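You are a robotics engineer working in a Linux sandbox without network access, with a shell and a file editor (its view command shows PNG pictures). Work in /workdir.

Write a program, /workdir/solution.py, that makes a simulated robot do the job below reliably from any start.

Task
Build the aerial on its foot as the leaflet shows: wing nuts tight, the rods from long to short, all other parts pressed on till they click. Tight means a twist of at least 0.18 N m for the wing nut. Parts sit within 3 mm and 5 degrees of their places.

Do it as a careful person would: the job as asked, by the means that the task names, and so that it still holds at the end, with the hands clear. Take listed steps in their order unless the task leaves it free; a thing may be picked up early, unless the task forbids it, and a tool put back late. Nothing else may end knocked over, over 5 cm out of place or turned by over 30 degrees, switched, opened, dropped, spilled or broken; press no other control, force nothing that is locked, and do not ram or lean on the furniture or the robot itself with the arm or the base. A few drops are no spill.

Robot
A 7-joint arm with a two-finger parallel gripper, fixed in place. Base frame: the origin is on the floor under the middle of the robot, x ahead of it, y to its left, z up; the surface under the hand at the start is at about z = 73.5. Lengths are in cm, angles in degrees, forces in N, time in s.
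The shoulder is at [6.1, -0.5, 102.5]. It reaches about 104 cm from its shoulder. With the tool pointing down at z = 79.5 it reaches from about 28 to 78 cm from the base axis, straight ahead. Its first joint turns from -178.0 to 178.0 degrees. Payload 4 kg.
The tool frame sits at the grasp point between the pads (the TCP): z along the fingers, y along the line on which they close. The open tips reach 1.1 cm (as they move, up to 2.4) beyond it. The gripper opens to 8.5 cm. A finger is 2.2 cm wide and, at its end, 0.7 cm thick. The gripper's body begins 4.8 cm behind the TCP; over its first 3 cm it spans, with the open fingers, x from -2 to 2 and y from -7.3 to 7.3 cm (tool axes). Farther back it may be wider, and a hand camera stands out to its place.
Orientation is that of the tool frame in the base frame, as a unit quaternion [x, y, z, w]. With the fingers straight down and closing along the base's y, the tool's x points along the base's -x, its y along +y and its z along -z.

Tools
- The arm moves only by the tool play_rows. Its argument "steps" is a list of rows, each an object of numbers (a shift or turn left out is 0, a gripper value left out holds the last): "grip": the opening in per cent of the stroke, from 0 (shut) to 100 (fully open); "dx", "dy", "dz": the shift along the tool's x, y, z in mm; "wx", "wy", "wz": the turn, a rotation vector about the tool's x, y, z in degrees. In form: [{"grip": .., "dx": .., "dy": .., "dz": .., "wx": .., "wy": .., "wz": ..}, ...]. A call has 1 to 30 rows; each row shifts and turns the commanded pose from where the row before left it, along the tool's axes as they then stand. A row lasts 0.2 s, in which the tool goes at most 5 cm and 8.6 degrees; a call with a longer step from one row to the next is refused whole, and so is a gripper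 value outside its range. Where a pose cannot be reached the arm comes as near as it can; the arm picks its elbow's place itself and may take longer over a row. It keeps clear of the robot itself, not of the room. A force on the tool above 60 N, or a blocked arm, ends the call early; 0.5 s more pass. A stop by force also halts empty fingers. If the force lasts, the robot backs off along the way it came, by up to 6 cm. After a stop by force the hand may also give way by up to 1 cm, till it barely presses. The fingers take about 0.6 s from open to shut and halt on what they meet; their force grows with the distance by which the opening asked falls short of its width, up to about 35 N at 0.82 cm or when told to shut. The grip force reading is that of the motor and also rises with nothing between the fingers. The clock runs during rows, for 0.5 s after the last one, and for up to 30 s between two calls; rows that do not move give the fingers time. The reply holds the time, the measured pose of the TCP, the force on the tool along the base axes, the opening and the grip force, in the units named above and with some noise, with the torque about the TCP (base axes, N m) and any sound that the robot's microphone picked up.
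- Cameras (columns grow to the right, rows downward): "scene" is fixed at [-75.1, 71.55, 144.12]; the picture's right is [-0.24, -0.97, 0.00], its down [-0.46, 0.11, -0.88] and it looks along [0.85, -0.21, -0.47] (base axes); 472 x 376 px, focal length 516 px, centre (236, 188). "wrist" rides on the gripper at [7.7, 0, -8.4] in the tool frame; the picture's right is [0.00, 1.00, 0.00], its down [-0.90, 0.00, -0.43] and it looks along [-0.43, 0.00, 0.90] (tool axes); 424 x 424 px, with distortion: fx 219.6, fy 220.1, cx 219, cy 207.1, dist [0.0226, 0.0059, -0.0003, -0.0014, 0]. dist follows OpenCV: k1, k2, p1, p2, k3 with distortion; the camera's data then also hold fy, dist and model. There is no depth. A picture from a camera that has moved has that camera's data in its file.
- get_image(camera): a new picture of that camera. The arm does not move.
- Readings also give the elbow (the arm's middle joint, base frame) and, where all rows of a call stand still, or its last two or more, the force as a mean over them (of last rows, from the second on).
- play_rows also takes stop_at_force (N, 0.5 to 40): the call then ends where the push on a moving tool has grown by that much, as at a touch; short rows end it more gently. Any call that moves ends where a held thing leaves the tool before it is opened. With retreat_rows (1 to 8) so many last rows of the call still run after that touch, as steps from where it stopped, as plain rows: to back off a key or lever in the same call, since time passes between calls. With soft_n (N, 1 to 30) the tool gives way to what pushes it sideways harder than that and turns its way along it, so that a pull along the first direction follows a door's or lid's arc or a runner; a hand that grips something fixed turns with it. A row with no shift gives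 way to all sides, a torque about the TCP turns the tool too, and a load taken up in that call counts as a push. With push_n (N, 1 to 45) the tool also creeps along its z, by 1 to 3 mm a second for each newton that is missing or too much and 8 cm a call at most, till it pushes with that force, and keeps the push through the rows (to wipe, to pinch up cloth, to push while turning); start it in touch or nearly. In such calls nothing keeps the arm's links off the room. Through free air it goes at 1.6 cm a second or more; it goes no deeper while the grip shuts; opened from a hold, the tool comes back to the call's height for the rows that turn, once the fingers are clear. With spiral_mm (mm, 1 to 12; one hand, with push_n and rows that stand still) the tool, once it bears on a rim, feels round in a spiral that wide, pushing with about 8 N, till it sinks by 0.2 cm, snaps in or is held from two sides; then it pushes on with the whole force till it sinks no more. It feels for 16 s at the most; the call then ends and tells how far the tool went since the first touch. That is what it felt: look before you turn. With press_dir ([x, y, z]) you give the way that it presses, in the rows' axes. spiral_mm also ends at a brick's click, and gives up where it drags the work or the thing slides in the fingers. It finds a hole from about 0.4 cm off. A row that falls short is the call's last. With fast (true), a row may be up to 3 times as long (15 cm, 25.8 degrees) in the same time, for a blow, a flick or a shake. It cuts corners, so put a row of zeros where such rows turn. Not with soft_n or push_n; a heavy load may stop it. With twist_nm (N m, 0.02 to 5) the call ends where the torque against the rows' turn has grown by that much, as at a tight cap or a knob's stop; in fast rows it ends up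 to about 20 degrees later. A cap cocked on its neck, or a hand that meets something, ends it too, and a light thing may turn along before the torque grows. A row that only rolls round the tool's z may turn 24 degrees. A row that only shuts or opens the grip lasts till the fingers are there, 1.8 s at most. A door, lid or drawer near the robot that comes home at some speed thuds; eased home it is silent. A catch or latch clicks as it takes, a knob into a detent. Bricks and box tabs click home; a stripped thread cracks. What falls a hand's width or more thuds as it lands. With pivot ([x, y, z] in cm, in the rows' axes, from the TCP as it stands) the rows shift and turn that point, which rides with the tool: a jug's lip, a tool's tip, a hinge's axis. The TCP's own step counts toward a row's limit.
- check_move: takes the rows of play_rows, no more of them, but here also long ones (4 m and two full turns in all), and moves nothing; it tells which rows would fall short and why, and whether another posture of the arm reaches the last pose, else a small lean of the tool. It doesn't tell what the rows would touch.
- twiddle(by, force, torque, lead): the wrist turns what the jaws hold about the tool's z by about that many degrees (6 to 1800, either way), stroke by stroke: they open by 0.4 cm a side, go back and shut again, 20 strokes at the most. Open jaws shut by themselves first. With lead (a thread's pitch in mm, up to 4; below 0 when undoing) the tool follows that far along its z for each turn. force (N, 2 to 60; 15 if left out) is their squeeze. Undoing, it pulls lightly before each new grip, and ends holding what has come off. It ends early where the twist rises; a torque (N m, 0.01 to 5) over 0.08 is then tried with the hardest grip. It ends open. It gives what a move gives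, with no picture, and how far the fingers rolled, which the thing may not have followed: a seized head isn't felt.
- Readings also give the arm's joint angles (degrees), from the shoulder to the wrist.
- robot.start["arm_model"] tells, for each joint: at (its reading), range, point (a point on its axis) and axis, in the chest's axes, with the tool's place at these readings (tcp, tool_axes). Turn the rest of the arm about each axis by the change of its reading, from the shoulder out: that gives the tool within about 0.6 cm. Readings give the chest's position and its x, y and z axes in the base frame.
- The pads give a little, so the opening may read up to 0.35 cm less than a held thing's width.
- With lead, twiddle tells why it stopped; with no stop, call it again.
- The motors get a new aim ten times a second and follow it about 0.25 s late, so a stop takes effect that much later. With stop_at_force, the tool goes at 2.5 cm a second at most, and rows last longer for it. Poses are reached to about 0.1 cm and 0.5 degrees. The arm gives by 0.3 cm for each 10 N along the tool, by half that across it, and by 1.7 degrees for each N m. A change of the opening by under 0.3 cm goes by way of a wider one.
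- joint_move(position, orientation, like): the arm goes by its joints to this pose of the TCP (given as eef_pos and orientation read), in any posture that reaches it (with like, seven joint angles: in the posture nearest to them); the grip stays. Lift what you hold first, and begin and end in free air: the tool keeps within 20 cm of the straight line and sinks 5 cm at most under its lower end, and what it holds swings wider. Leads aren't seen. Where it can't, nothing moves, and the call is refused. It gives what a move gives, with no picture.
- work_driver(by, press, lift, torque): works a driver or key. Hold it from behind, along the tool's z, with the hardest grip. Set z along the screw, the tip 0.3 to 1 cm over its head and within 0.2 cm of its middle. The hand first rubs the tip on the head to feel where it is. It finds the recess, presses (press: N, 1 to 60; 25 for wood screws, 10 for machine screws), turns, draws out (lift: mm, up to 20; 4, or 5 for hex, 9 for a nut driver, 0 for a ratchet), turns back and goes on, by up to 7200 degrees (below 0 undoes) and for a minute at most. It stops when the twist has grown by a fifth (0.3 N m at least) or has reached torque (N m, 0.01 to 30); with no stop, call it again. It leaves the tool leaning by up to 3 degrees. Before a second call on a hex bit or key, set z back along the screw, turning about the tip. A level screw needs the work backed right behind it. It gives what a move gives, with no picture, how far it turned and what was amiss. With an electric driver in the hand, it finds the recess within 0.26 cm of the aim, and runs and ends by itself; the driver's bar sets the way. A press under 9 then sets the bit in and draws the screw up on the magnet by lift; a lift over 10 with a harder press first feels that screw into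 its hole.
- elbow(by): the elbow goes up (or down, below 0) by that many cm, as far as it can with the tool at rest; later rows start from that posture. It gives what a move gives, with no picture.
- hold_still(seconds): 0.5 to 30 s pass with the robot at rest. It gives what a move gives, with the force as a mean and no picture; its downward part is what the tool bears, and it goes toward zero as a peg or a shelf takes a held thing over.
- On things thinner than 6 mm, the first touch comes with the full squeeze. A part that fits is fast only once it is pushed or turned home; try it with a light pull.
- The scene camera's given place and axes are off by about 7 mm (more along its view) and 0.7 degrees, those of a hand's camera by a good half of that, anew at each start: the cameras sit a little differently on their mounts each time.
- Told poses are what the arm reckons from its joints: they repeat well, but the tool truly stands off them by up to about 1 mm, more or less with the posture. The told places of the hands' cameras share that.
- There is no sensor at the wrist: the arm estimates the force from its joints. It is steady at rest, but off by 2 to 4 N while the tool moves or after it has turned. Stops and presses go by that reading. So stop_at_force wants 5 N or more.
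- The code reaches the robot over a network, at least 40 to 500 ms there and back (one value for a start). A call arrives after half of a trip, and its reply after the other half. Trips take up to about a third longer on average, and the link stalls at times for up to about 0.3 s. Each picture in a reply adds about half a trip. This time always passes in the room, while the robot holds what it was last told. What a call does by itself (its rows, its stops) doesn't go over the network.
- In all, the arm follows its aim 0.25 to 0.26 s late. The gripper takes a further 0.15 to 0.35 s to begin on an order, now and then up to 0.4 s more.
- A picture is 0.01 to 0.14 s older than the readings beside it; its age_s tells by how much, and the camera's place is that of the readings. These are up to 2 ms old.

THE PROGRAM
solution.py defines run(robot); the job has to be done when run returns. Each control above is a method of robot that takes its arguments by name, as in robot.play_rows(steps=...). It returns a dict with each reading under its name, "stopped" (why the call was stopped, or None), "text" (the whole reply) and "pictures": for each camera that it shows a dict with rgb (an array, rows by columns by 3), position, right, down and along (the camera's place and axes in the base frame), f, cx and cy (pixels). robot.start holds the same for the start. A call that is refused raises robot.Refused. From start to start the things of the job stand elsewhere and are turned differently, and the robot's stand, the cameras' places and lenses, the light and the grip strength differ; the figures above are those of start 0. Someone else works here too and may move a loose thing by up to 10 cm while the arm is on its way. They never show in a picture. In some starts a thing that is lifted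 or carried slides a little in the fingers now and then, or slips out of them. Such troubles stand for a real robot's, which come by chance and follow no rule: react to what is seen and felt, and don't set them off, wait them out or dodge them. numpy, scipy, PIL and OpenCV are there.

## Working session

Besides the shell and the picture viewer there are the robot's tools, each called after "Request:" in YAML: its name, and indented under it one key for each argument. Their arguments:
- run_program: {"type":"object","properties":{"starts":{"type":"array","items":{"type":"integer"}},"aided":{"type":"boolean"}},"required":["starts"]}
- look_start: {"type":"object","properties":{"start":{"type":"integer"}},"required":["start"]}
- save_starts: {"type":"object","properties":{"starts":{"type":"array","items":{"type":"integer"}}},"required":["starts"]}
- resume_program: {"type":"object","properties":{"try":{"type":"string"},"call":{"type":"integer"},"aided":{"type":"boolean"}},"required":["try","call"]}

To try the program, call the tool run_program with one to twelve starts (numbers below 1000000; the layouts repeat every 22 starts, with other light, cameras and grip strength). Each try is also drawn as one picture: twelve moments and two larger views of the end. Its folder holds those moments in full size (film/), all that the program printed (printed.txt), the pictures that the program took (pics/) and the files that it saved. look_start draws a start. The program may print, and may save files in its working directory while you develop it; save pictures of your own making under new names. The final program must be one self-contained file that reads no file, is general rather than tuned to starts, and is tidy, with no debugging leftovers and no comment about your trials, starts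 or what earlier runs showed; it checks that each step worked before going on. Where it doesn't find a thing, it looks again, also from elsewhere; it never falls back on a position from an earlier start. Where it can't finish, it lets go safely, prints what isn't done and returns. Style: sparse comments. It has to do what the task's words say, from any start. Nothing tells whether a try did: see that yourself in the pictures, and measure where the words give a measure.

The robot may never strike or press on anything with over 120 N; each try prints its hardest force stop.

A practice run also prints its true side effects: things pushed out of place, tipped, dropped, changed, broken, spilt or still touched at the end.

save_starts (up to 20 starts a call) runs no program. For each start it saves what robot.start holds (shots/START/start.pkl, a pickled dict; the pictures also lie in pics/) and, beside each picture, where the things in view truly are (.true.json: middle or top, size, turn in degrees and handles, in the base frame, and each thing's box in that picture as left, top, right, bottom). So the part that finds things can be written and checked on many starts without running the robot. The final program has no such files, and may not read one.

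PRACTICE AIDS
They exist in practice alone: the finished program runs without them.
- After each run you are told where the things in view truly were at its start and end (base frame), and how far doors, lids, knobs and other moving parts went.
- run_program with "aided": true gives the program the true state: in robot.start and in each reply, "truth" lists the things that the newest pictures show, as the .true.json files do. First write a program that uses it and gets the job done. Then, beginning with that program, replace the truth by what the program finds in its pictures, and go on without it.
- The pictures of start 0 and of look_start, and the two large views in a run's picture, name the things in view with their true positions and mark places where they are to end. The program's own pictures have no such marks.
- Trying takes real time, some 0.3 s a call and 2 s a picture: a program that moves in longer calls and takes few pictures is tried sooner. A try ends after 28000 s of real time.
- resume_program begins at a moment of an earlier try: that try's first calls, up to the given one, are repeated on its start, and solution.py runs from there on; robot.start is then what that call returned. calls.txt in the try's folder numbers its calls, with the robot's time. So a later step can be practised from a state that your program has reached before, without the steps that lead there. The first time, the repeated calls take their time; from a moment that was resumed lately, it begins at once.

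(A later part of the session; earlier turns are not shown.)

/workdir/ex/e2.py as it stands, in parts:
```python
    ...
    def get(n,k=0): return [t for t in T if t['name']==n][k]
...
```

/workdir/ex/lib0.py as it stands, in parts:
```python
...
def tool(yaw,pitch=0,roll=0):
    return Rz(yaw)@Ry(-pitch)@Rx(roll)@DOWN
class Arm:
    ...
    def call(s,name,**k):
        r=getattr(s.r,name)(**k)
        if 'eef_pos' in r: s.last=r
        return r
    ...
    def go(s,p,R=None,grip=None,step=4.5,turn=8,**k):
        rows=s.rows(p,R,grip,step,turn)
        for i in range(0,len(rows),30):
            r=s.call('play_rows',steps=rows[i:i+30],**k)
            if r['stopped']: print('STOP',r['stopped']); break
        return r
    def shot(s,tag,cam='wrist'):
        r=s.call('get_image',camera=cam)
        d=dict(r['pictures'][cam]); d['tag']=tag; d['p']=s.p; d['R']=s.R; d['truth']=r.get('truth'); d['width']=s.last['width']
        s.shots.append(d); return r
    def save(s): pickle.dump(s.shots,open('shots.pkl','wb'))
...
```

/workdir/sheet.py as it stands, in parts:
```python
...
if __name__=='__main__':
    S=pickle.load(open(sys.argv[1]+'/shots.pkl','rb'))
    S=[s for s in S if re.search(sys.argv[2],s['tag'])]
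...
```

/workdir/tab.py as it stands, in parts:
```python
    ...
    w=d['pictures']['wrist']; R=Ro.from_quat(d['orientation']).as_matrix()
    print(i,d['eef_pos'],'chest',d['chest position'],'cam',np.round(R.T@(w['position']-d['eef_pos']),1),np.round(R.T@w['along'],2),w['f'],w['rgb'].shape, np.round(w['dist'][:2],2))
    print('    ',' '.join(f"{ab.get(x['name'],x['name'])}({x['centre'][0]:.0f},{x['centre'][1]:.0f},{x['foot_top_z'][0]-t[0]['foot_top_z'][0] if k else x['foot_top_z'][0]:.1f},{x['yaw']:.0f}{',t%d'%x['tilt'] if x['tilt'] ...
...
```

View /workdir/v/b.png

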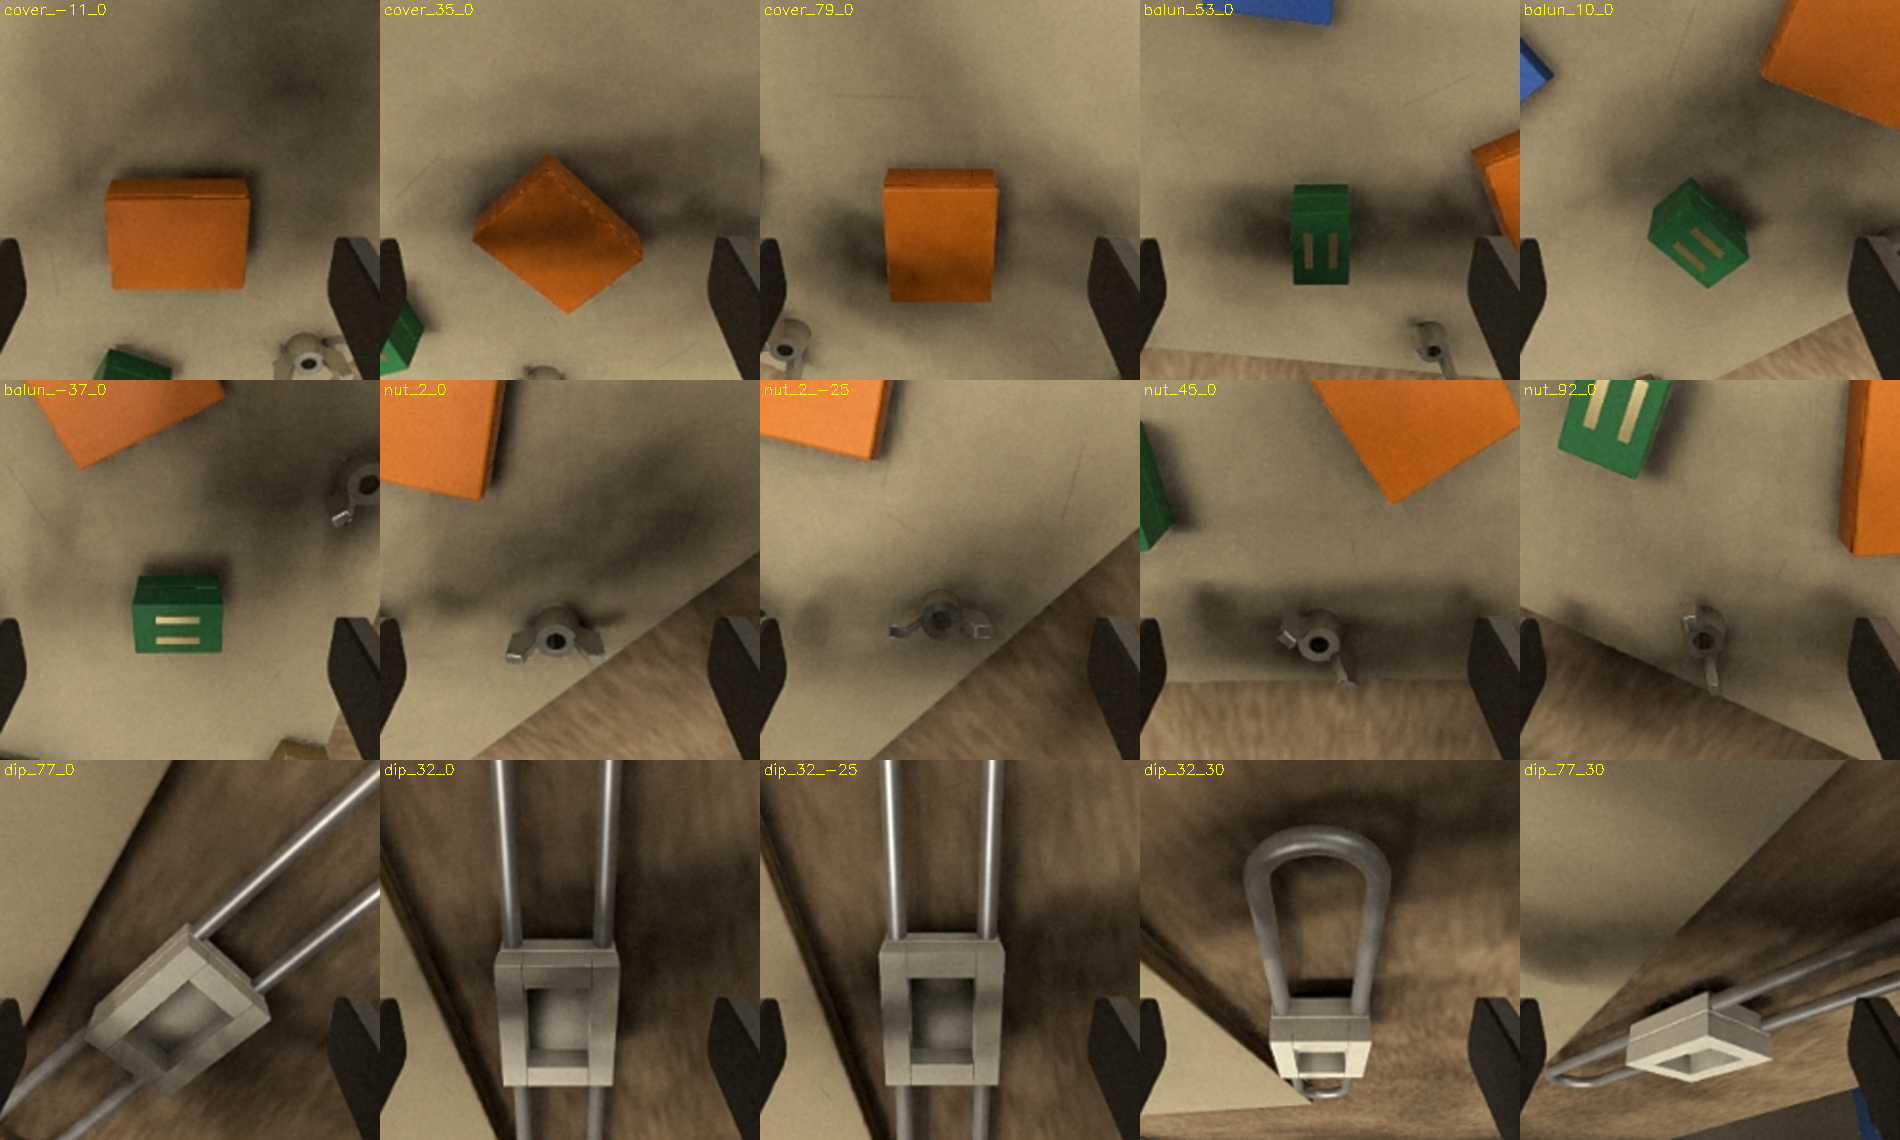

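View /workdir/v/a.png

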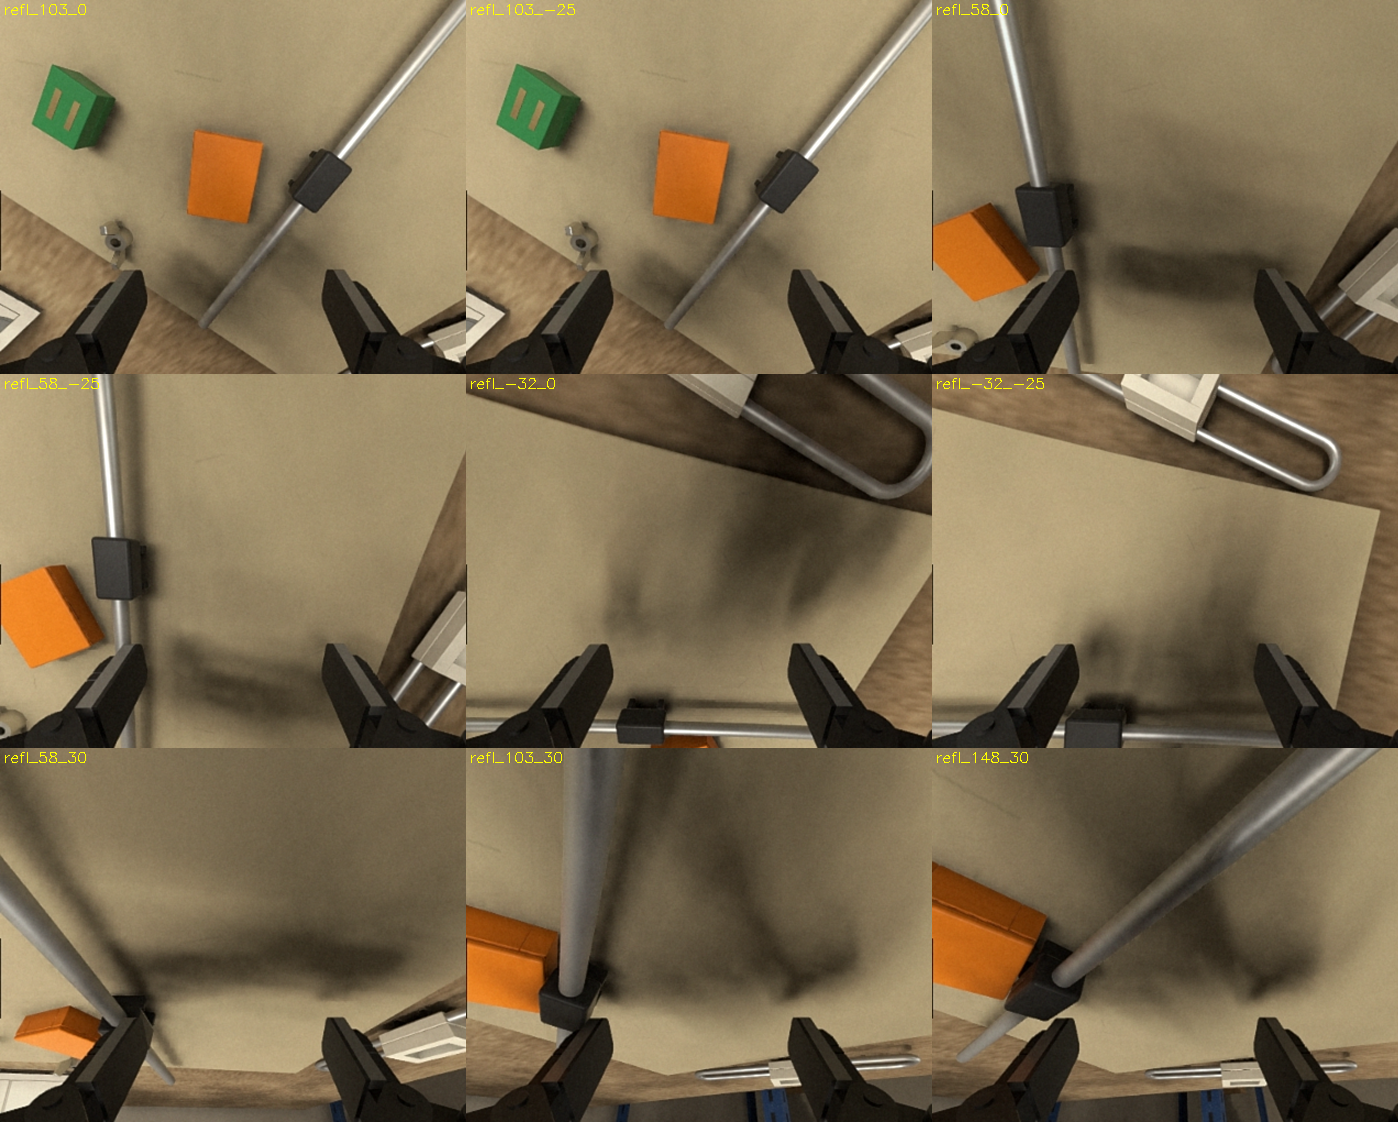

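```bash
cd /workdir; mkdir -p dev; cat > dev/geo.py <<'E'
import numpy as np, cv2, pickle
from scipy.spatial.transform import Rotation as Ro
from scipy.optimize import least_squares
def pose(p=(0,0,0),R=None):
    T=np.eye(4); T[:3,3]=p
    if R is not None: T[:3,:3]=R
    return T
def rv(v): return Ro.from_rotvec(v,degrees=True).as_matrix()
def Rz(a): return rv([0,0,a])
def ap(T,P): return P@T[:3,:3].T+T[:3,3]
inv=np.linalg.inv
class Shot:
    def __init__(s,d):
        s.tag=d['tag']; s.K=np.array([[d['f'],0,d['cx']],[0,d.get('fy',d['f']),d['cy']],[0,0,1]])
        h,w=d['rgb'].shape[:2]
        m=cv2.initUndistortRectifyMap(s.K,np.array(d.get('dist',np.zeros(5)),float),None,s.K,(w,h),cv2.CV_32FC1)
        s.img=cv2.remap(d['rgb'].astype(np.float32),*m,cv2.INTER_CUBIC,borderMode=cv2.BORDER_REPLICATE)
        s.cam=pose(d['position'],Ro.from_matrix(np.array([d['right'],d['down'],d['along']]).T).as_matrix())
        s.tool=pose(d['p'],d['R']); s.truth=d.get('truth'); s.width=d.get('width')
    def proj(s,P,E=np.eye(4)):
        Q=ap(inv(s.cam@E),P); return Q[...,:2]/Q[...,2:]*[s.K[0,0],s.K[1,1]]+s.K[:2,2]
    def ortho(s,T,E,half=(5,5),res=0.02):
        xs=np.arange(-half[0],half[0]+1e-6,res); ys=np.arange(half[1],-half[1]-1e-6,-res)
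        X,Y=np.meshgrid(xs,ys); uv=s.proj(ap(T,np.stack([X,Y,0*X],-1)),E).astype(np.float32)
        return cv2.remap(s.img,uv[...,0],uv[...,1],cv2.INTER_CUBIC)
def load(run): return [Shot(d) for d in pickle.load(open(run+'/shots.pkl','rb'))]
def E6(x): return pose(x[:3],rv(x[3:6]))
def line(a,b,n=12):
    a,b=np.array(a,float),np.array(b,float); t=np.linspace(.12,.88,n)[:,None]
    return a+(b-a)*t,np.tile((b-a)/np.linalg.norm(b-a),(n,1))
def circ(c,r,n=12):
    t=np.arange(n)*2*np.pi/n
    return np.array(c)+r*np.stack([np.cos(t),np.sin(t),0*t],1),np.stack([-np.sin(t),np.cos(t),0*t],1)
def boxsil(lo,hi,C,lo0=None,hi0=None,crease=False):
    out=[]; b=np.array([lo,hi],float); b0=b if lo0 is None else np.array([lo0,hi0],float)
    for k in range(3):
        i,j=(k+1)%3,(k+2)%3
        for si in (0,1):
            for sj in (0,1):
                fi=(C[i]-b0[si,i])*(2*si-1)>0; fj=(C[j]-b0[sj,j])*(2*sj-1)>0
                if fi!=fj or (crease and fi):
                    p=np.zeros(3);p[i]=b[si,i];p[j]=b[sj,j];q=p.copy();p[k]=b[0,k];q[k]=b[1,k]
                    out.append(line(p,q))
    return out
def cylsil(a,b,r,C,r2=None,n=12):
    a,b=np.array(a,float),np.array(b,float); d=(b-a)/np.linalg.norm(b-a); m=np.cross(d,C-a); m/=np.linalg.norm(m); r2=r if r2 is None else r2
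    return [line(a+s*r*m,b+s*r2*m,n) for s in (-1,1)]
def measure(s,uv,n,R):
    t=np.arange(-R-1,R+1.01,0.5); tn=np.stack([-n[:,1],n[:,0]],1)
    pr=0
    for o in (-1,0,1):
        g=(uv[:,None]+o*tn[:,None]+t[None,:,None]*n[:,None]).astype(np.float32)
        pr=pr+cv2.remap(s.img,g[...,0],g[...,1],cv2.INTER_CUBIC)/3
    G=np.linalg.norm(pr[:,2:]-pr[:,:-2],axis=2); t=t[1:-1]
    k=np.argmax((G*np.exp(-.5*(t/R)**2))[:,1:-1],1)+1; i=np.arange(len(k))
    a,b,c=G[i,k-1],G[i,k],G[i,k+1]
    d=np.clip(.5*(a-c)/np.minimum(a-2*b+c,-1e-3),-1,1)
    ok=(b>5)&(uv.min(1)>5)&(uv.max(1)<418)&~((uv[:,1]>238)&(np.abs(uv[:,1]*0+uv[:,0]-213)>74))&(uv[:,1]<360)
    return uv+n*(t[k]+.5*d)[:,None],ok*np.minimum(b/20,1)
def fit(items,e0,fitE=True,Rs=(8,5,3,2,2),sig_view=0.04):
    # items: dict(model, shape, T, shots)
    sh=sorted({id(s):s for it in items for s in it['shots']}.values(),key=lambda s:s.tag)
    x=np.concatenate([e0,np.zeros(3*len(sh))]+[np.r_[np.zeros(4),it['shape']] for it in items]); x0=x.copy()
    def unpack(x):
        o=6+3*len(sh); out=[]
        for it in items:
            k=len(it['shape']); out.append((it['T']@pose(x[o:o+3],Rz(x[o+3])),x[o+4:o+4+k])); o+=4+k
        return out
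    def pts(x,Cs=None):
        E=E6(x); out=[]; C2=[]
        for it,(T,shape) in zip(items,unpack(x)):
            for s in it['shots']:
                j=sh.index(s); Tv=pose(x[6+3*j:9+3*j])@T
                C=(inv(Tv)@s.cam@E)[:3,3] if Cs is None else Cs[len(C2)]; C2.append(C)
                L=it['model'](shape,C); P=np.vstack([l[0] for l in L]); D=np.vstack([l[1] for l in L])
                uv=s.proj(ap(Tv,P),E)
                if Cs is None:
                    t=s.proj(ap(Tv,P+.01*D),E)-uv; t/=np.linalg.norm(t,axis=1)[:,None]
                    out.append((s,uv,np.stack([-t[:,1],t[:,0]],1)))
                else: out.append(uv)
        return out,C2
    for R in Rs:
        L,Cs=pts(x); M=[measure(s,uv,n,R) for s,uv,n in L]
        N=np.vstack([l[2] for l in L]); Q=np.vstack([m[0] for m in M]); W=np.concatenate([m[1] for m in M])
        sg=np.r_[[.4 if fitE else 1e-4]*6,[sig_view/3]*(3*len(sh)),np.concatenate([[1,1,it.get('sz',.1),5]+[.02 if R>3 else .5]*len(it['shape']) for it in items])]
        f=lambda x:np.r_[((np.vstack(pts(x,Cs)[0])-Q)*N).sum(1)*W,(x-x0)/sg*.3]
        x=least_squares(f,x,loss='cauchy',f_scale=R/4,max_nfev=6,x_scale='jac').x
    r=f(x)[:len(W)][W>0]; print('med res',np.median(np.abs(r)).round(3),'E',x[:6].round(3),'view',np.abs(x[6:6+3*len(sh)]).max().round(3))
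    for it,(T,shape) in zip(items,unpack(x)):
        it['T']=T; it['shape']=shape; print(it['name'],T[:3,3].round(3),np.degrees(np.arctan2(T[1,0],T[0,0])).round(2),shape.round(3))
    return x[:6],pts(x)[0]
def draw(L,out,z=3,cols=4,size=140):
    ims=[]
    for s,uv,n in L:
        c=np.clip(np.median(uv,0).round().astype(int)-size//2,0,424-size)
        im=cv2.resize(np.clip(s.img[c[1]:c[1]+size,c[0]:c[0]+size,::-1],0,255).astype(np.uint8),None,fx=z,fy=z,interpolation=cv2.INTER_CUBIC)
        for p in (uv-c+.5)*z-.5: cv2.circle(im,tuple(int(v) for v in p.round()),1,(255,0,255),-1)
        ims.append(im)
    while len(ims)%cols: ims.append(ims[0]*0)
    cv2.imwrite(out,np.vstack([np.hstack(ims[i:i+cols]) for i in range(0,len(ims),cols)]))
E
cat > dev/m1.py <<'E'
import sys,re; sys.path.insert(0,'dev')
from geo import *
S=load('runs/005_start0')
sel=lambda p:[s for s in S if re.search(p,s.tag)]
def saddle(p,C): return boxsil([-p[0],-p[1],0],[p[0],p[1],p[2]],C,[-1.8,-3.5,0],[1.8,3.5,.9])+[circ([0,s*p[3],p[2]],p[4]) for s in(-1,1)]
def plate(p,C): return boxsil([-p[0],-p[1],0],[p[0],p[1],p[2]],C,[-1.1,-3.5,0],[1.1,3.5,.9])+[circ([0,s*p[3],p[2]],p[4]) for s in(-1,1)]
def cover(p,C): return boxsil([-p[0],-p[1],0],[p[0],p[1],p[2]],C,[-1.8,-2.3,0],[1.8,2.3,1.5])
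def balun(p,C): return boxsil([-p[0],-p[1],0],[p[0],p[1],p[2]],C,[-.95,-1.45,0],[.95,1.45,2])
items=[dict(name='saddle',model=saddle,shape=[1.8,3.5,.9,2.5,.35],T=pose([33.8,44.8,74.6],Rz(-45)),shots=sel('saddle')),
dict(name='cover',model=cover,shape=[1.8,2.3,1.5],T=pose([32.3,57.4,74.6],Rz(169)),shots=sel('cover')),
dict(name='balun',model=balun,shape=[.95,1.45,2],T=pose([39.4,53.9,74.6],Rz(143)),shots=sel('balun')),
dict(name='plate',model=plate,shape=[1.1,3.5,.9,2.5,.35],T=pose([50.8,50.8,74.6],Rz(-146)),shots=sel('plate|foot_(45|90|135)'))]
if __name__=='__main__':
    e,L=fit(items,np.array([.25,0,0,0,0,0]),Rs=(12,8,5,3,2,2))
    np.save('dev/e0.npy',e)
    draw(L[::2],'v/a.png',z=2,cols=5)
E
time python3 dev/m1.py
```

```text
med res 0.102 E [0.293 0.163 0.401 0.115 0.196 0.3  ] view 0.064
saddle [33.771 44.814 74.65 ] -44.69 [1.78  3.47  0.78  2.482 0.342]
cover [32.262 57.366 74.641] 168.9 [1.777 2.267 1.421]
balun [39.356 53.903 74.659] 142.99 [0.942 1.446 1.931]
plate [50.762 50.777 74.633] -146.12 [1.067 3.477 0.871 2.496 0.331]
real	0m8.661s
user	0m11.594s
sys	0m0.236s
```

View /workdir/v/a.png

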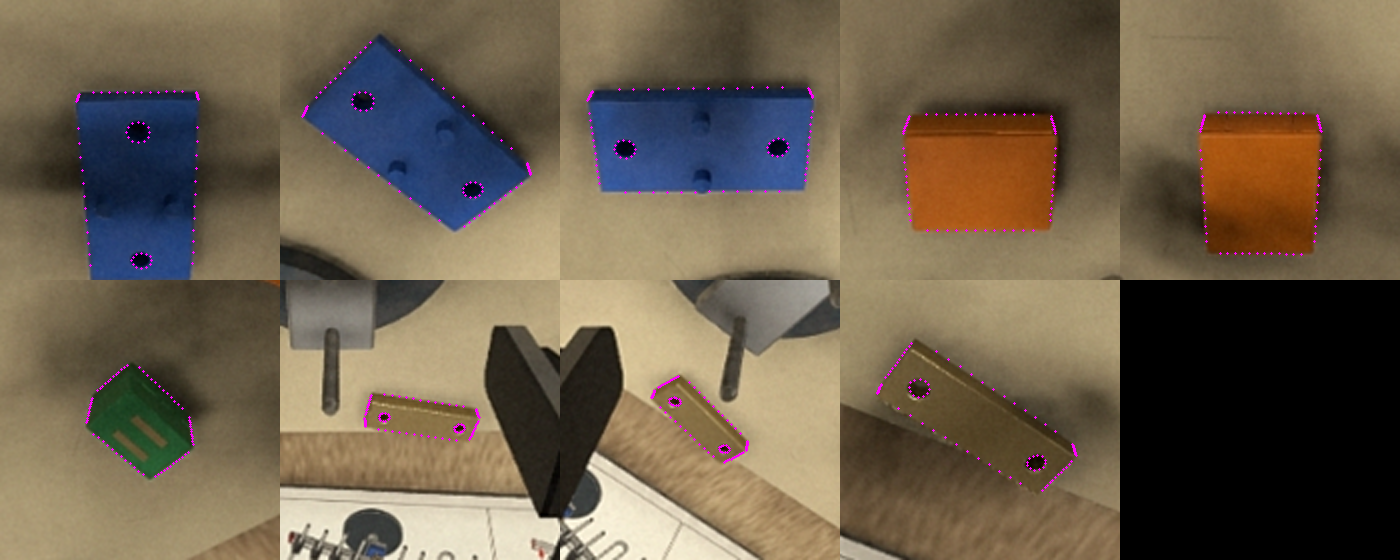

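```bash
cd /workdir; cat > dev/m2.py <<'E'
import sys,re; sys.path.insert(0,'dev')
from m1 import *
e=np.load('dev/e0.npy'); E=E6(e)
def tri(obs):
    A=0;b=0
    for tag,u,v in obs:
        s=sel('^'+tag+'$')[0]; T=s.cam@E; d=T[:3,:3]@inv(s.K)@[u,v,1]; d/=np.linalg.norm(d); M=np.eye(3)-np.outer(d,d); A=A+M; b=b+M@T[:3,3]
    return np.linalg.solve(A,b)
if __name__=='__main__':
    F=pose([45.2,37.1,74.6],Rz(-45))
    c=lambda x,y,k:(100+(x-432*k)/1.8,100+y/1.8)
    print('head corner',ap(inv(F),tri([('foot_-45_0',*c(130,253,0)),('foot_0_0',*c(554,193,1)),('foot_45_0',*c(1028,143,2)),('foot_90_0',*c(1533,144,3))])))
    print('stud',ap(inv(F),tri([('foot_-45_0',*c(131,281,0)),('foot_0_0',*c(581,236,1)),('foot_90_0',*c(1554,238,3))])))
    B=pose([35.3,27.2,76.1],Rz(-45))
    ims=[s.ortho(B,E,(22,1.5),.025) for s in sel('boom.*-25')]
    cv2.imwrite('v/a.png',np.vstack(ims)[...,::-1])
    for im in ims:
        g=im.mean(2)[40:81]; m=(g<.55*np.median(g,0).max()*0+.5*cv2.dilate(g,np.ones((1,41)))).astype(np.uint8)
        n,l,st,ce=cv2.connectedComponentsWithStats(m)
        print([(round(c[0]*.025-22,2),round((c[1]-20)*.025,2),round(2*np.sqrt(a[4]/np.pi)*.025,2)) for c,a in zip(ce.tolist(),st.tolist()) if 200<a[4]<700 and a[3]<35])
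E
python3 dev/m2.py | sed 's/np.float64//g'
```

```text
head corner [ 1.5670683  -3.44298534  6.72260716]
stud [-0.04527429 -2.49695148 10.88155507]
[(-7.77, 0.12, (0.61)), (-3.59, 0.1, (0.61)), (-13.15, 0.15, (0.6)), (-18.94, 0.18, (0.6))]
[(-3.54, 0.07, (0.6)), (-0.06, 0.05, (0.61)), (2.13, 0.04, (0.6)), (-13.12, 0.13, (0.61)), (-7.73, 0.09, (0.6)), (-18.91, 0.16, (0.61))]
[(10.01, -0.04, (0.61)), (-0.05, 0.01, (0.6)), (2.14, 0.0, (0.61)), (5.63, -0.02, (0.61)), (-7.75, 0.06, (0.61)), (-3.55, 0.04, (0.6)), (-13.15, 0.09, (0.6))]
[(14.43, -0.07, (0.61)), (18.81, -0.1, (0.61)), (10.05, -0.04, (0.61)), (-0.03, 0.01, (0.6)), (2.17, 0.0, (0.6)), (5.67, -0.02, (0.6)), (-3.52, 0.04, (0.6))]
[(14.48, -0.09, (0.6)), (18.88, -0.11, (0.6)), (5.68, -0.03, (0.61)), (10.08, -0.06, (0.59))][ WARN:0@0.905] global loadsave.cpp:1063 imwrite_ Unsupported depth image for selected encoder is fallbacked to CV_8U.
```

View /workdir/v/a.png

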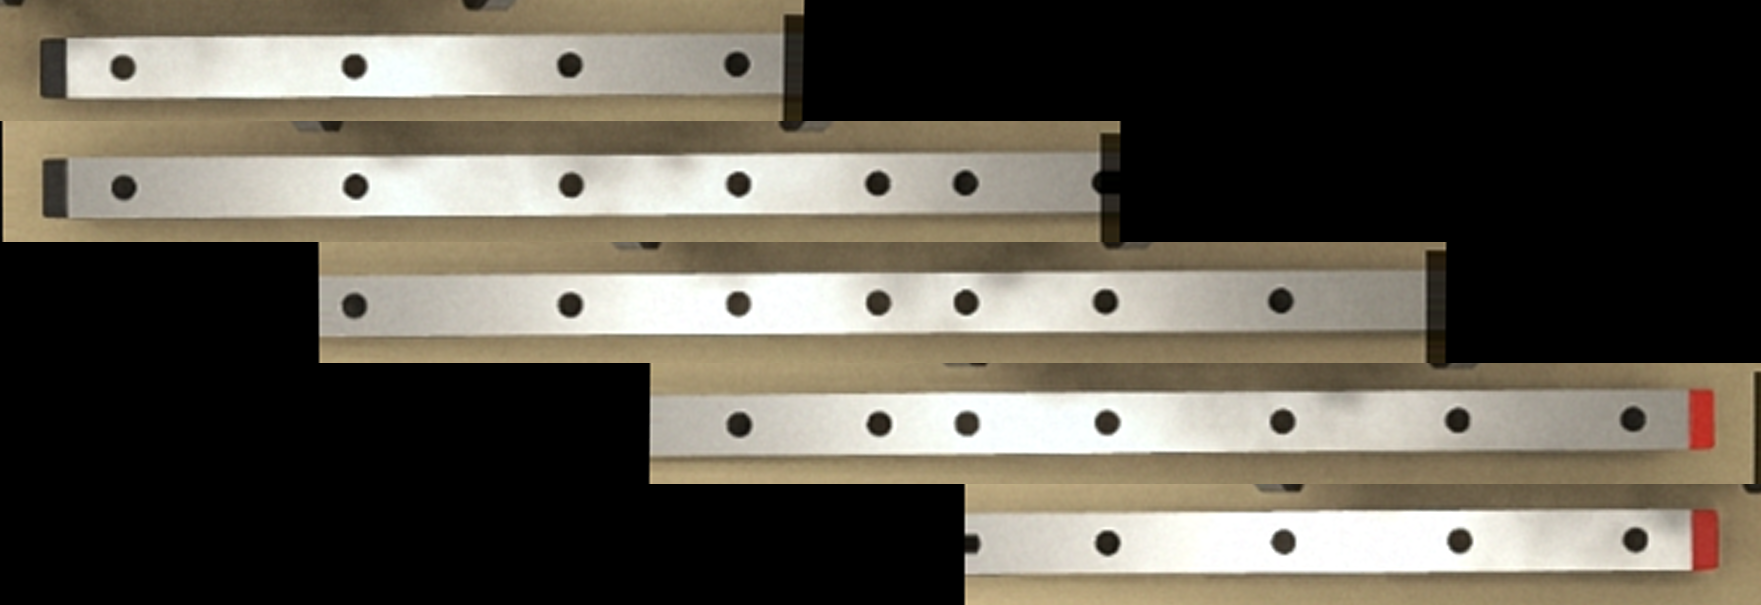

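```bash
cd /workdir; cat > dev/m3.py <<'E'
import sys,re; sys.path.insert(0,'dev')
from m2 import *
def arc(c,r,C,far,n=12,span=80):
    a=np.arctan2(C[1],C[0])+(np.pi if far else 0)+np.radians(np.linspace(-span,span,n))
    return np.array(c)+r*np.stack([np.cos(a),np.sin(a),0*a],1),np.stack([-np.sin(a),np.cos(a),0*a],1)
def foot(p,C):
    L=boxsil([-p[0],-p[1],p[2]],[p[0],p[1],p[3]],C,[-1.8,-3.5,6],[1.8,3.5,6.8])
    for s in(-1,1): L+=cylsil([0,s*p[4],7.5],[0,s*p[4],10.7],p[5],C)+[arc([0,s*p[4],p[8]],.2,C-[0,s*2.5,0],1,4,40)]
    return L+[arc([0,0,p[7]],p[6],C,1,16,130),arc([0,0,0],p[6],C,0,8,25)]
def dip(p,C):
    L=boxsil([-p[0],-p[1],p[2]],[p[0],p[1],p[3]],C,[-1.8,-2.3,.8],[1.8,2.3,2.5])
    for s in(-1,1):
        L+=[line([s*p[4],-p[5],p[3]],[s*p[4],p[5],p[3]]),line([-p[4],s*p[5],p[3]],[p[4],s*p[5],p[3]])]
        for t in (-1,1): L+=cylsil([s*p[6],t*2.5,p[7]],[s*p[6],t*9,p[7]],p[8],C)
        L+=cylsil([-.2,s*p[9],p[7]],[.2,s*p[9],p[7]],p[8],C,n=3)
    return L
def rod(p,C):
    L=boxsil([-p[0],-p[1],p[2]],[p[0],p[1],p[3]],C,[-.9,-1.3,.8],[.9,1.3,2.2])
    for t in (-1,1): L+=cylsil([0,t*1.5,p[4]],[0,t*12.5,p[4]],p[5],C)
    return L
items=[dict(name='foot',model=foot,shape=[1.7,3.5,6,6.8,2.5,.28,6.7,.8,10.9],T=pose([45.2,37.1,74.6],Rz(-44.7)),shots=sel('foot'),sz=.003),
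dict(name='dip',model=dip,shape=[1.8,2.3,.8,2.5,1,1.5,1.3,1.4,.3,10.4],T=pose([12.9,71.4,73.5],Rz(122)),shots=sel('dip_(77|32)|refl_-32_-25'),sz=.003),
dict(name='rod',model=rod,shape=[.9,1.3,.8,2.2,1.5,.35],T=pose([31.5,58.3,74.6],Rz(-26)),shots=sel('refl_(103_0|58_0|58_-25|103_30|148)|boom-16'),sz=.003)]
_,L=fit(items,e,False,Rs=(6,5,3,3,2,2))
draw(L[1::2],'v/a.png',z=2,cols=5,size=180)
N=pose([39.2,61.3,74.6],Rz(92))
ims=[sel('nut_2_0')[0].ortho(N@pose([0,0,1],rv([90,0,0])),E,(2,2),.0112),sel('nut_45_0')[0].ortho(N@pose([0,0,1],rv([90,0,0])),E,(2,2),.0112)]+[sel(t)[0].ortho(N@pose([0,0,1.0]),E,(2,2),.0112) for t in ('nut_2_-25','nut_2_0','nut_92_0')]
r=np.clip(np.hstack(ims)[...,::-1]*1.6,0,255).astype(np.uint8); a=cv2.imread('v/a.png')
cv2.imwrite('v/a.png',np.vstack([a[:,:r.shape[1]],r]))
E
python3 dev/m3.py
```

```text
med res 0.252 E [0.293 0.163 0.401 0.115 0.196 0.3  ] view 0.783
foot [45.137 37.11  74.6  ] -44.52 [ 1.699  3.383  6.652  6.6    2.49   0.285  6.754  1.07  10.923]
dip [12.907 71.345 73.5  ] 122.07 [ 1.783  2.275  0.882  2.519  0.981  1.495  1.386  1.405  0.064 10.386]
rod [31.253 57.961 74.6  ] -24.85 [0.972 0.875 0.74  2.089 1.847 0.328]
```

View /workdir/v/a.png

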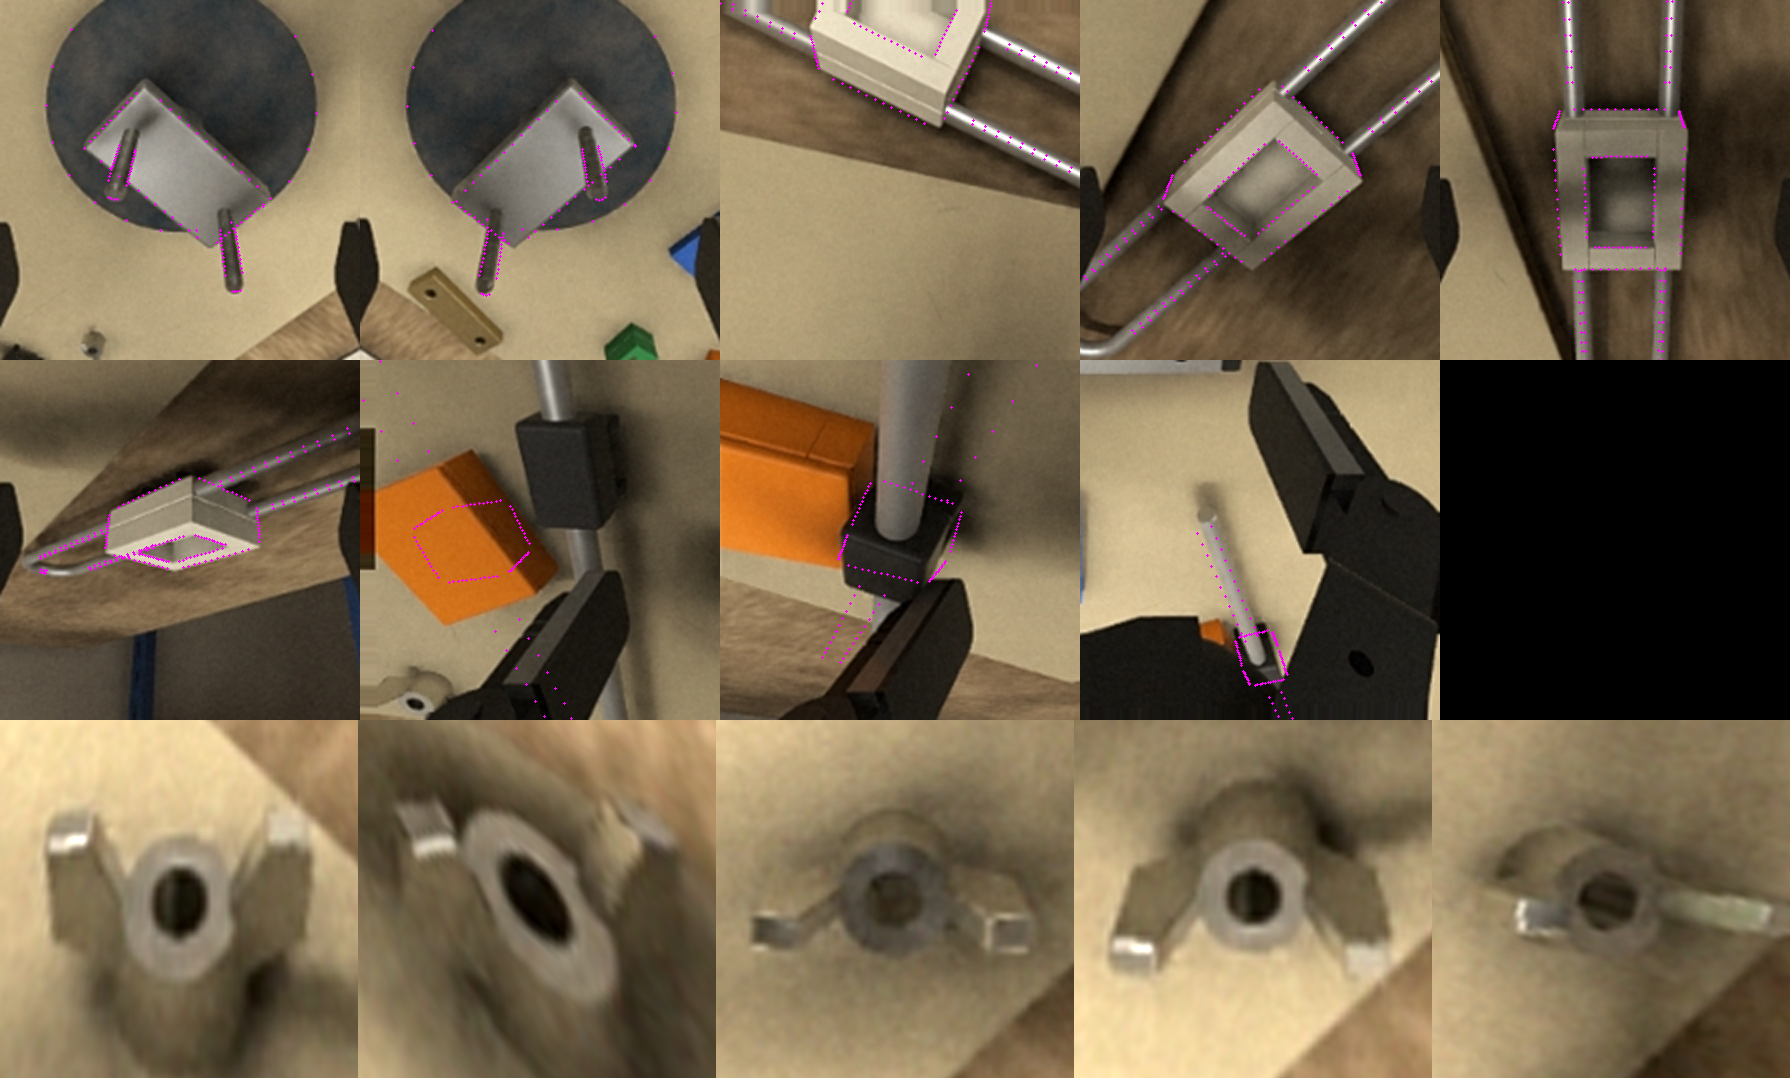

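```bash
cd /workdir; cat > ex/lib1.py <<'E'
def pose(p=(0,0,0),R=None):
    T=np.eye(4); T[:3,3]=p
    if R is not None: T[:3,:3]=R
    return T
class Kin:
    def __init__(s,start):
        m=start['arm_model']
        C=pose(start['chest position'],np.array(start['chest axes']).T)
        s.at=np.array(m['at']); s.lim=np.array(m['range'])
        s.pt=np.array(m['point'])@C[:3,:3].T+C[:3,3]; s.ax=np.array(m['axis'])@C[:3,:3].T
        s.ax/=np.linalg.norm(s.ax,axis=1)[:,None]
        s.T0=C@pose(m['tcp'],np.array(m['tool_axes']).T)
    def fk(s,q):
        T=np.eye(4); P=[];A=[]
        for p,a,d in zip(s.pt,s.ax,np.radians(q-s.at)):
            P.append(T[:3,:3]@p+T[:3,3]); A.append(T[:3,:3]@a)
            R=cv2.Rodrigues(a*d)[0]; T=T@pose(p-R@p,R)
        return T@s.T0,np.array(P),np.array(A)
    def ik(s,T,q):
        q=np.array(q,float); free=[0,1,3,4,5,6]
        for _ in range(40):
            F,P,A=s.fk(q)
            e=np.r_[T[:3,3]-F[:3,3],30*cv2.Rodrigues(T[:3,:3]@F[:3,:3].T)[0].ravel()]
            if np.linalg.norm(e)<.02: return (q+180)%360-180
            J=np.vstack([np.cross(A,F[:3,3]-P).T,30*A.T])[:,free]
            d=np.degrees(J.T@np.linalg.solve(J@J.T+np.eye(6),e))
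            q[free]+=d*min(1,25/np.abs(d).max()); q[3]=max(q[3],3)
        return None
    def posture(s,T):
        best=None
        az=np.degrees(np.arctan2(T[1,3],T[0,3]-6)); yaw=np.degrees(np.arctan2(-T[1,0],-T[0,0]))
        for j3 in (0,-12,12,-25,25,-40,40):
            q=s.ik(T,[az,40,j3,80,0,60,yaw-az+180])
            if q is None: continue
            m=np.minimum(q-s.lim[:,0],s.lim[:,1]-q).min()
            if m<6: continue
            c=abs(j3)+2*max(0,20-m)
            if best is None or c<best[0]: best=(c,q)
        return None if best is None else best[1]
def tip(w): return 2.4-(5.7-np.sqrt(5.7**2-(w/2-.6)**2))
class Arm2(Arm):
    def __init__(s,robot):
        super().__init__(robot); s.k=Kin(robot.start) if 'arm_model' in robot.start else Kin(pickle.load(open('/workdir/shots/0/start.pkl','rb')))
    def jm(s,p,R):
        q=s.k.posture(pose(p,R))
        r=s.call('joint_move',position=[float(v) for v in p],orientation=Ro.from_matrix(R).as_quat().tolist(),like=q.tolist())
        return r
    def grip(s,w,n=1):
        return s.call('play_rows',steps=[dict(grip=float(w/8.5*100))]*n)
    def log(s,tag,r=None):
        r=r or s.last
        std=('time','eef_pos','orientation','contact_force','torque','width','gripper_force','joint angles','elbow','chest','joints allow')
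        ex=[l for l in r['text'].split('\n') if not l.startswith(std)]
        print(tag,r['time'],r['eef_pos'],'F',r['contact_force'],'T',r['torque'],'w',r['width'],r['gripper_force'],r['stopped'] or '',ex or '')
    def truth(s,name,cam='scene'):
        T=s.shot('t_'+name,cam)['truth']
        return [(t['centre'],t['yaw'],t['tilt'],{k:v for k,v in t.items() if k not in('name','centre','yaw','tilt','size','box')}) for t in T if t['name']==name]
    def pick(s,tag,c,yaw,w,ztip,op=2.0):
        R=tool(yaw)
        if s.p[2]<92: s.go([s.p[0],s.p[1],93])
        s.jm([c[0],c[1],93],R)
        s.go([c[0],c[1],ztip+6],R,grip=float(min(100,(w+op)/.085)))
        s.go([c[0],c[1],ztip+6],R); s.shot(tag+'_pre')
        s.go([c[0],c[1],ztip+tip(w)],R,stop_at_force=8); s.log(tag+' down')
        s.grip(0); s.log(tag+' shut'); s.shot(tag+'_shut')
        s.go([c[0],c[1],93],R); s.log(tag+' up'); s.shot(tag+'_up')
E
cat > ex/e3.py <<'E'
def run(robot):
    a=Arm2(robot)
    try:
        R=tool(-134.6)
        a.jm([22,50,90],R); a.log('jm'); print(a.last['joint angles'],a.k.posture(pose([22,50,90],R)).round(1),a.last['orientation'])
        a.go([22,50,80],R); a.log('go')
        for w in (8.5,7,5,3.6,2,0):
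            a.grip(w); a.log('grip%s'%w); a.shot('fing%s'%w)
            if w in (8.5,7,3.6,0):
                a.go([22,50,74.6+tip(w)+.5],R); a.log('near')
                a.go([22,50,74.6+tip(w)-.7],R,step=.1,stop_at_force=6); a.log('touch %.2f'%(74.6+tip(w)))
                a.go([22,50,80],R)
        F=np.array([45.16,37.11,74.6]); u=Rz(-44.6)@[1,0,0]; v=Rz(-44.6)@[0,1,0]; Z=np.array([0,0,1.])
        a.pick('saddle',[33.77,44.81],-134.6,3.6,74.75)
        h=.15+tip(3.6)
        a.jm(F+Z*18,R); a.go(F+Z*(11.4+h),R); a.go(F+Z*(11.4+h),R); a.log('over'); a.shot('saddle_over')
        a.go(F+Z*(10+h),R,step=.2,stop_at_force=6); a.log('in'); a.shot('saddle_in')
        a.go(F+Z*(6+h),R,step=.3,stop_at_force=8); a.log('down'); a.shot('saddle_down')
        a.call('play_rows',steps=[{}]*8,push_n=20); a.log('push')
        a.grip(5.5); a.log('open'); a.go(F+Z*15,R); a.shot('saddle_on'); print(a.truth('boom saddle'))
        B=np.array([35.3,27.2,74.6])+u*1.05
        a.pick('boom',B-u*2,-134.6,1.5,74.8)
        h=.2+tip(1.5)
        P=F-u*2
        a.jm(P+Z*18,R); a.go(P+Z*(9+h),R); a.go(P+Z*(9+h),R); a.log('over'); a.shot('boom_over')
        a.go(P+Z*(7+h),R,step=.15,stop_at_force=6); a.log('in'); a.shot('boom_in'); print(a.truth('aerial boom'))
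        a.call('play_rows',steps=[{}]*8,push_n=20,spiral_mm=3); a.log('push'); print(a.truth('aerial boom'))
        a.grip(3); a.log('open'); a.go(P+Z*15,R); a.shot('boom_on'); print(a.truth('aerial boom'),a.truth('aerial foot'))
        a.pick('plate',[50.76,50.78],-56.1,2.2,74.75)
        h=.15+tip(2.2)
        a.jm(F+Z*18,R); a.go(F+Z*(11.4+h),R); a.go(F+Z*(11.4+h),R); a.log('over'); a.shot('plate_over')
        a.go(F+Z*(8.5+h),R,step=.15,stop_at_force=6); a.log('in'); a.shot('plate_in')
        a.call('play_rows',steps=[{}]*8,push_n=20,spiral_mm=3); a.log('push')
        a.grip(4); a.log('open'); a.go(F+Z*15,R); a.shot('plate_on'); print(a.truth('clamp plate'))
    finally: a.save()
E
cat ex/lib0.py ex/lib1.py ex/e3.py > solution.py
```

```text
(no output)
```

Request:
run_program:
  starts: [0]
  aided: true

```text
start 0: the program ran to its end; ended at 133 s after 94 calls; force stops 0; side effects: none; picture: runs/006_start0/film.png
truly, at the start (base frame, cm): aerial foot middle [45.2, 37.1, 80.0], turned -45.0 degrees; boom saddle middle [33.8, 44.8, 75.3], turned -45.0 degrees; aerial boom middle [35.3, 27.2, 75.3], turned -45.0 degrees; clamp plate middle [50.8, 50.8, 75.0], turned -146.0 degrees; wing nut middle [39.2, 61.3, 75.5], turned 92.0 degrees; wing nut middle [61.5, 30.9, 75.5], turned -167.0 degrees; reflector rod middle [24.2, 63.9, 75.7], turned -32.0 degrees; dipole loop middle [12.9, 71.4, 74.7], turned 122.0 degrees; balun block middle [39.4, 53.9, 75.6], turned 143.0 degrees; dipole cover middle [32.3, 57.4, 75.3], turned 169.0 degrees; long director rod middle [61.7, 5.6, 75.7], turned -60.0 degrees; long director rod middle [66.1, 20.7, 75.7], turned -45.0 degrees; medium director rod middle [63.2, 25.8, 75.7],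 turned 138.0 degrees; medium director rod middle [75.3, 20.9, 75.7], turned 141.0 degrees; short director rod middle [75.5, 7.2, 75.7], turned 142.0 degrees; short director rod middle [84.4, 3.9, 74.6], turned 126.0 degrees
truly, at the end (base frame, cm): aerial foot middle [45.2, 37.1, 80.0], turned -45.0 degrees; boom saddle middle [45.2, 37.1, 81.9], turned -45.0 degrees; aerial boom middle [35.3, 27.2, 75.3], turned -45.0 degrees; clamp plate middle [45.2, 37.2, 83.1], turned 135.0 degrees; wing nut middle [39.2, 61.3, 75.5], turned 92.0 degrees; wing nut middle [61.5, 30.9, 75.5], turned -167.0 degrees; reflector rod middle [24.2, 63.9, 75.7], turned -33.0 degrees; dipole loop middle [12.9, 71.4, 74.7], turned 122.0 degrees; balun block middle [39.4, 53.9, 75.6], turned 143.0 degrees; dipole cover middle [32.3, 57.4, 75.3], turned 169.0 degrees; long director rod middle [61.7, 5.6, 75.7], turned -60.0 degrees; long director rod middle [66.1, 20.7, 75.7], turned -45.0 degrees; medium director rod middle [63.2, 25.8, 75.7], turned 138.0 degrees; medium director rod middle [75.3, 20.9, 75.7], turned 141.0 degrees; short director rod middle [75.5, 7.2, 75.7], turned 142.0 degrees; short director rod middle [84.4, 3.9, 74.6], turned 126.0 degrees
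sured one']
over 77.3 [43.76, 38.47, 86.24] F [-0.7, 0.3, -1.9] T [-0.3, -0.16, -0.1] w 0.0 28.0  
STOP stopped in row 14: the force on the tool changed by as much as was asked; the commanded pose now lies on the row's line, as far along as the tool got
in 81.1 [43.75, 38.48, 84.47] F [1.3, -1.1, 1.9] T [0.08, 0.29, 0.16] w 0.0 27.7 stopped in row 14: the force on the tool changed by as much as was asked; the commanded pose now lies on the row's line, as far along as the tool got ["stopped in row 14: the force on the tool changed by as much as was asked; the commanded pose now lies on the row's line, as far along as the tool got"]
[([35.3, 27.2, 75.3], -45.0, 0, {'foot_top_z': [74.6, 76.1]})]
push 91.7 [43.14, 38.77, 83.77] F [1.7, 0.1, 4.6] T [-0.01, 0.2, 0.06] w 0.0 28.3 stopped in row 8: it sank and bears again, or is held from two sides; the commanded pose is now the measured one ['mean force: [0.44, -0.09, 9.78]', 'the tool went since the first touch: [-0.62, 0.25, -0.71]', 'stopped in row 8: it sank and bears again, or is held from two sides; the commanded pose is now the measured one']
[([35.3, 27.2, 75.3], -45.0, 0, {'foot_top_z': [74.6, 76.1]})]
open 93.1 [42.83, 39.07, 83.64] F [-2.9, 3.4, 3.0] T [0.11, 0.07, -0.01] w 3.12 0.0  ['mean force: [-2.24, 2.93, 4.22]']
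[([35.3, 27.2, 75.3], -45.0, 0, {'foot_top_z': [74.6, 76.1]})] [([45.2, 37.1, 80.0], -45.0, 0, {'foot_top_z': [74.6, 85.5]})]
plate down 104.5 [50.74, 50.81, 77.08] F [0.2, -1.0, 1.4] T [0.0, 0.12, -0.1] w 4.2 0.0  
plate shut 105.9 [50.75, 50.8, 77.12] F [0.3, -0.6, 1.6] T [-0.05, -0.01, -0.1] w 2.2 35.1  ['mean force: [0.41, -0.85, 1.45]']
plate up 107.5 [50.69, 50.77, 93.06] F [-0.4, -1.3, -0.8] T [0.32, 0.04, -0.11] w 2.2 34.9  
over 113.8 [45.16, 37.12, 88.48] F [0.1, 1.6, -0.7] T [-0.39, 0.07, 0.06] w 2.2 34.8  
in 118.6 [45.15, 37.05, 85.69] F [-0.7, -2.2, 0.8] T [0.45, 0.04, -0.16] w 2.2 34.7  
push 130.2 [45.25, 37.2, 85.21] F [-1.2, -1.9, 2.0] T [0.43, -0.04, -0.13] w 2.2 34.6 stopped in row 8: it sank and bears again, or is held from two sides; the commanded pose is now the measured one ['mean force: [-2.56, -1.02, 8.82]', 'the tool went since the first touch: [0.07, 0.09, 0.0]', 'stopped in row 8: it sank and bears again, or is held from two sides; the commanded pose is now the measured one']
open 131.4 [45.25, 37.2, 85.21] F [-0.7, -1.0, 1.3] T [0.38, -0.05, -0.12] w 4.0 0.0  ['mean force: [-0.76, -1.16, 1.46]']
[([45.2, 37.2, 83.1], 135.0, 1, {'foot_top_z': [82.7, 83.6]})]
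```

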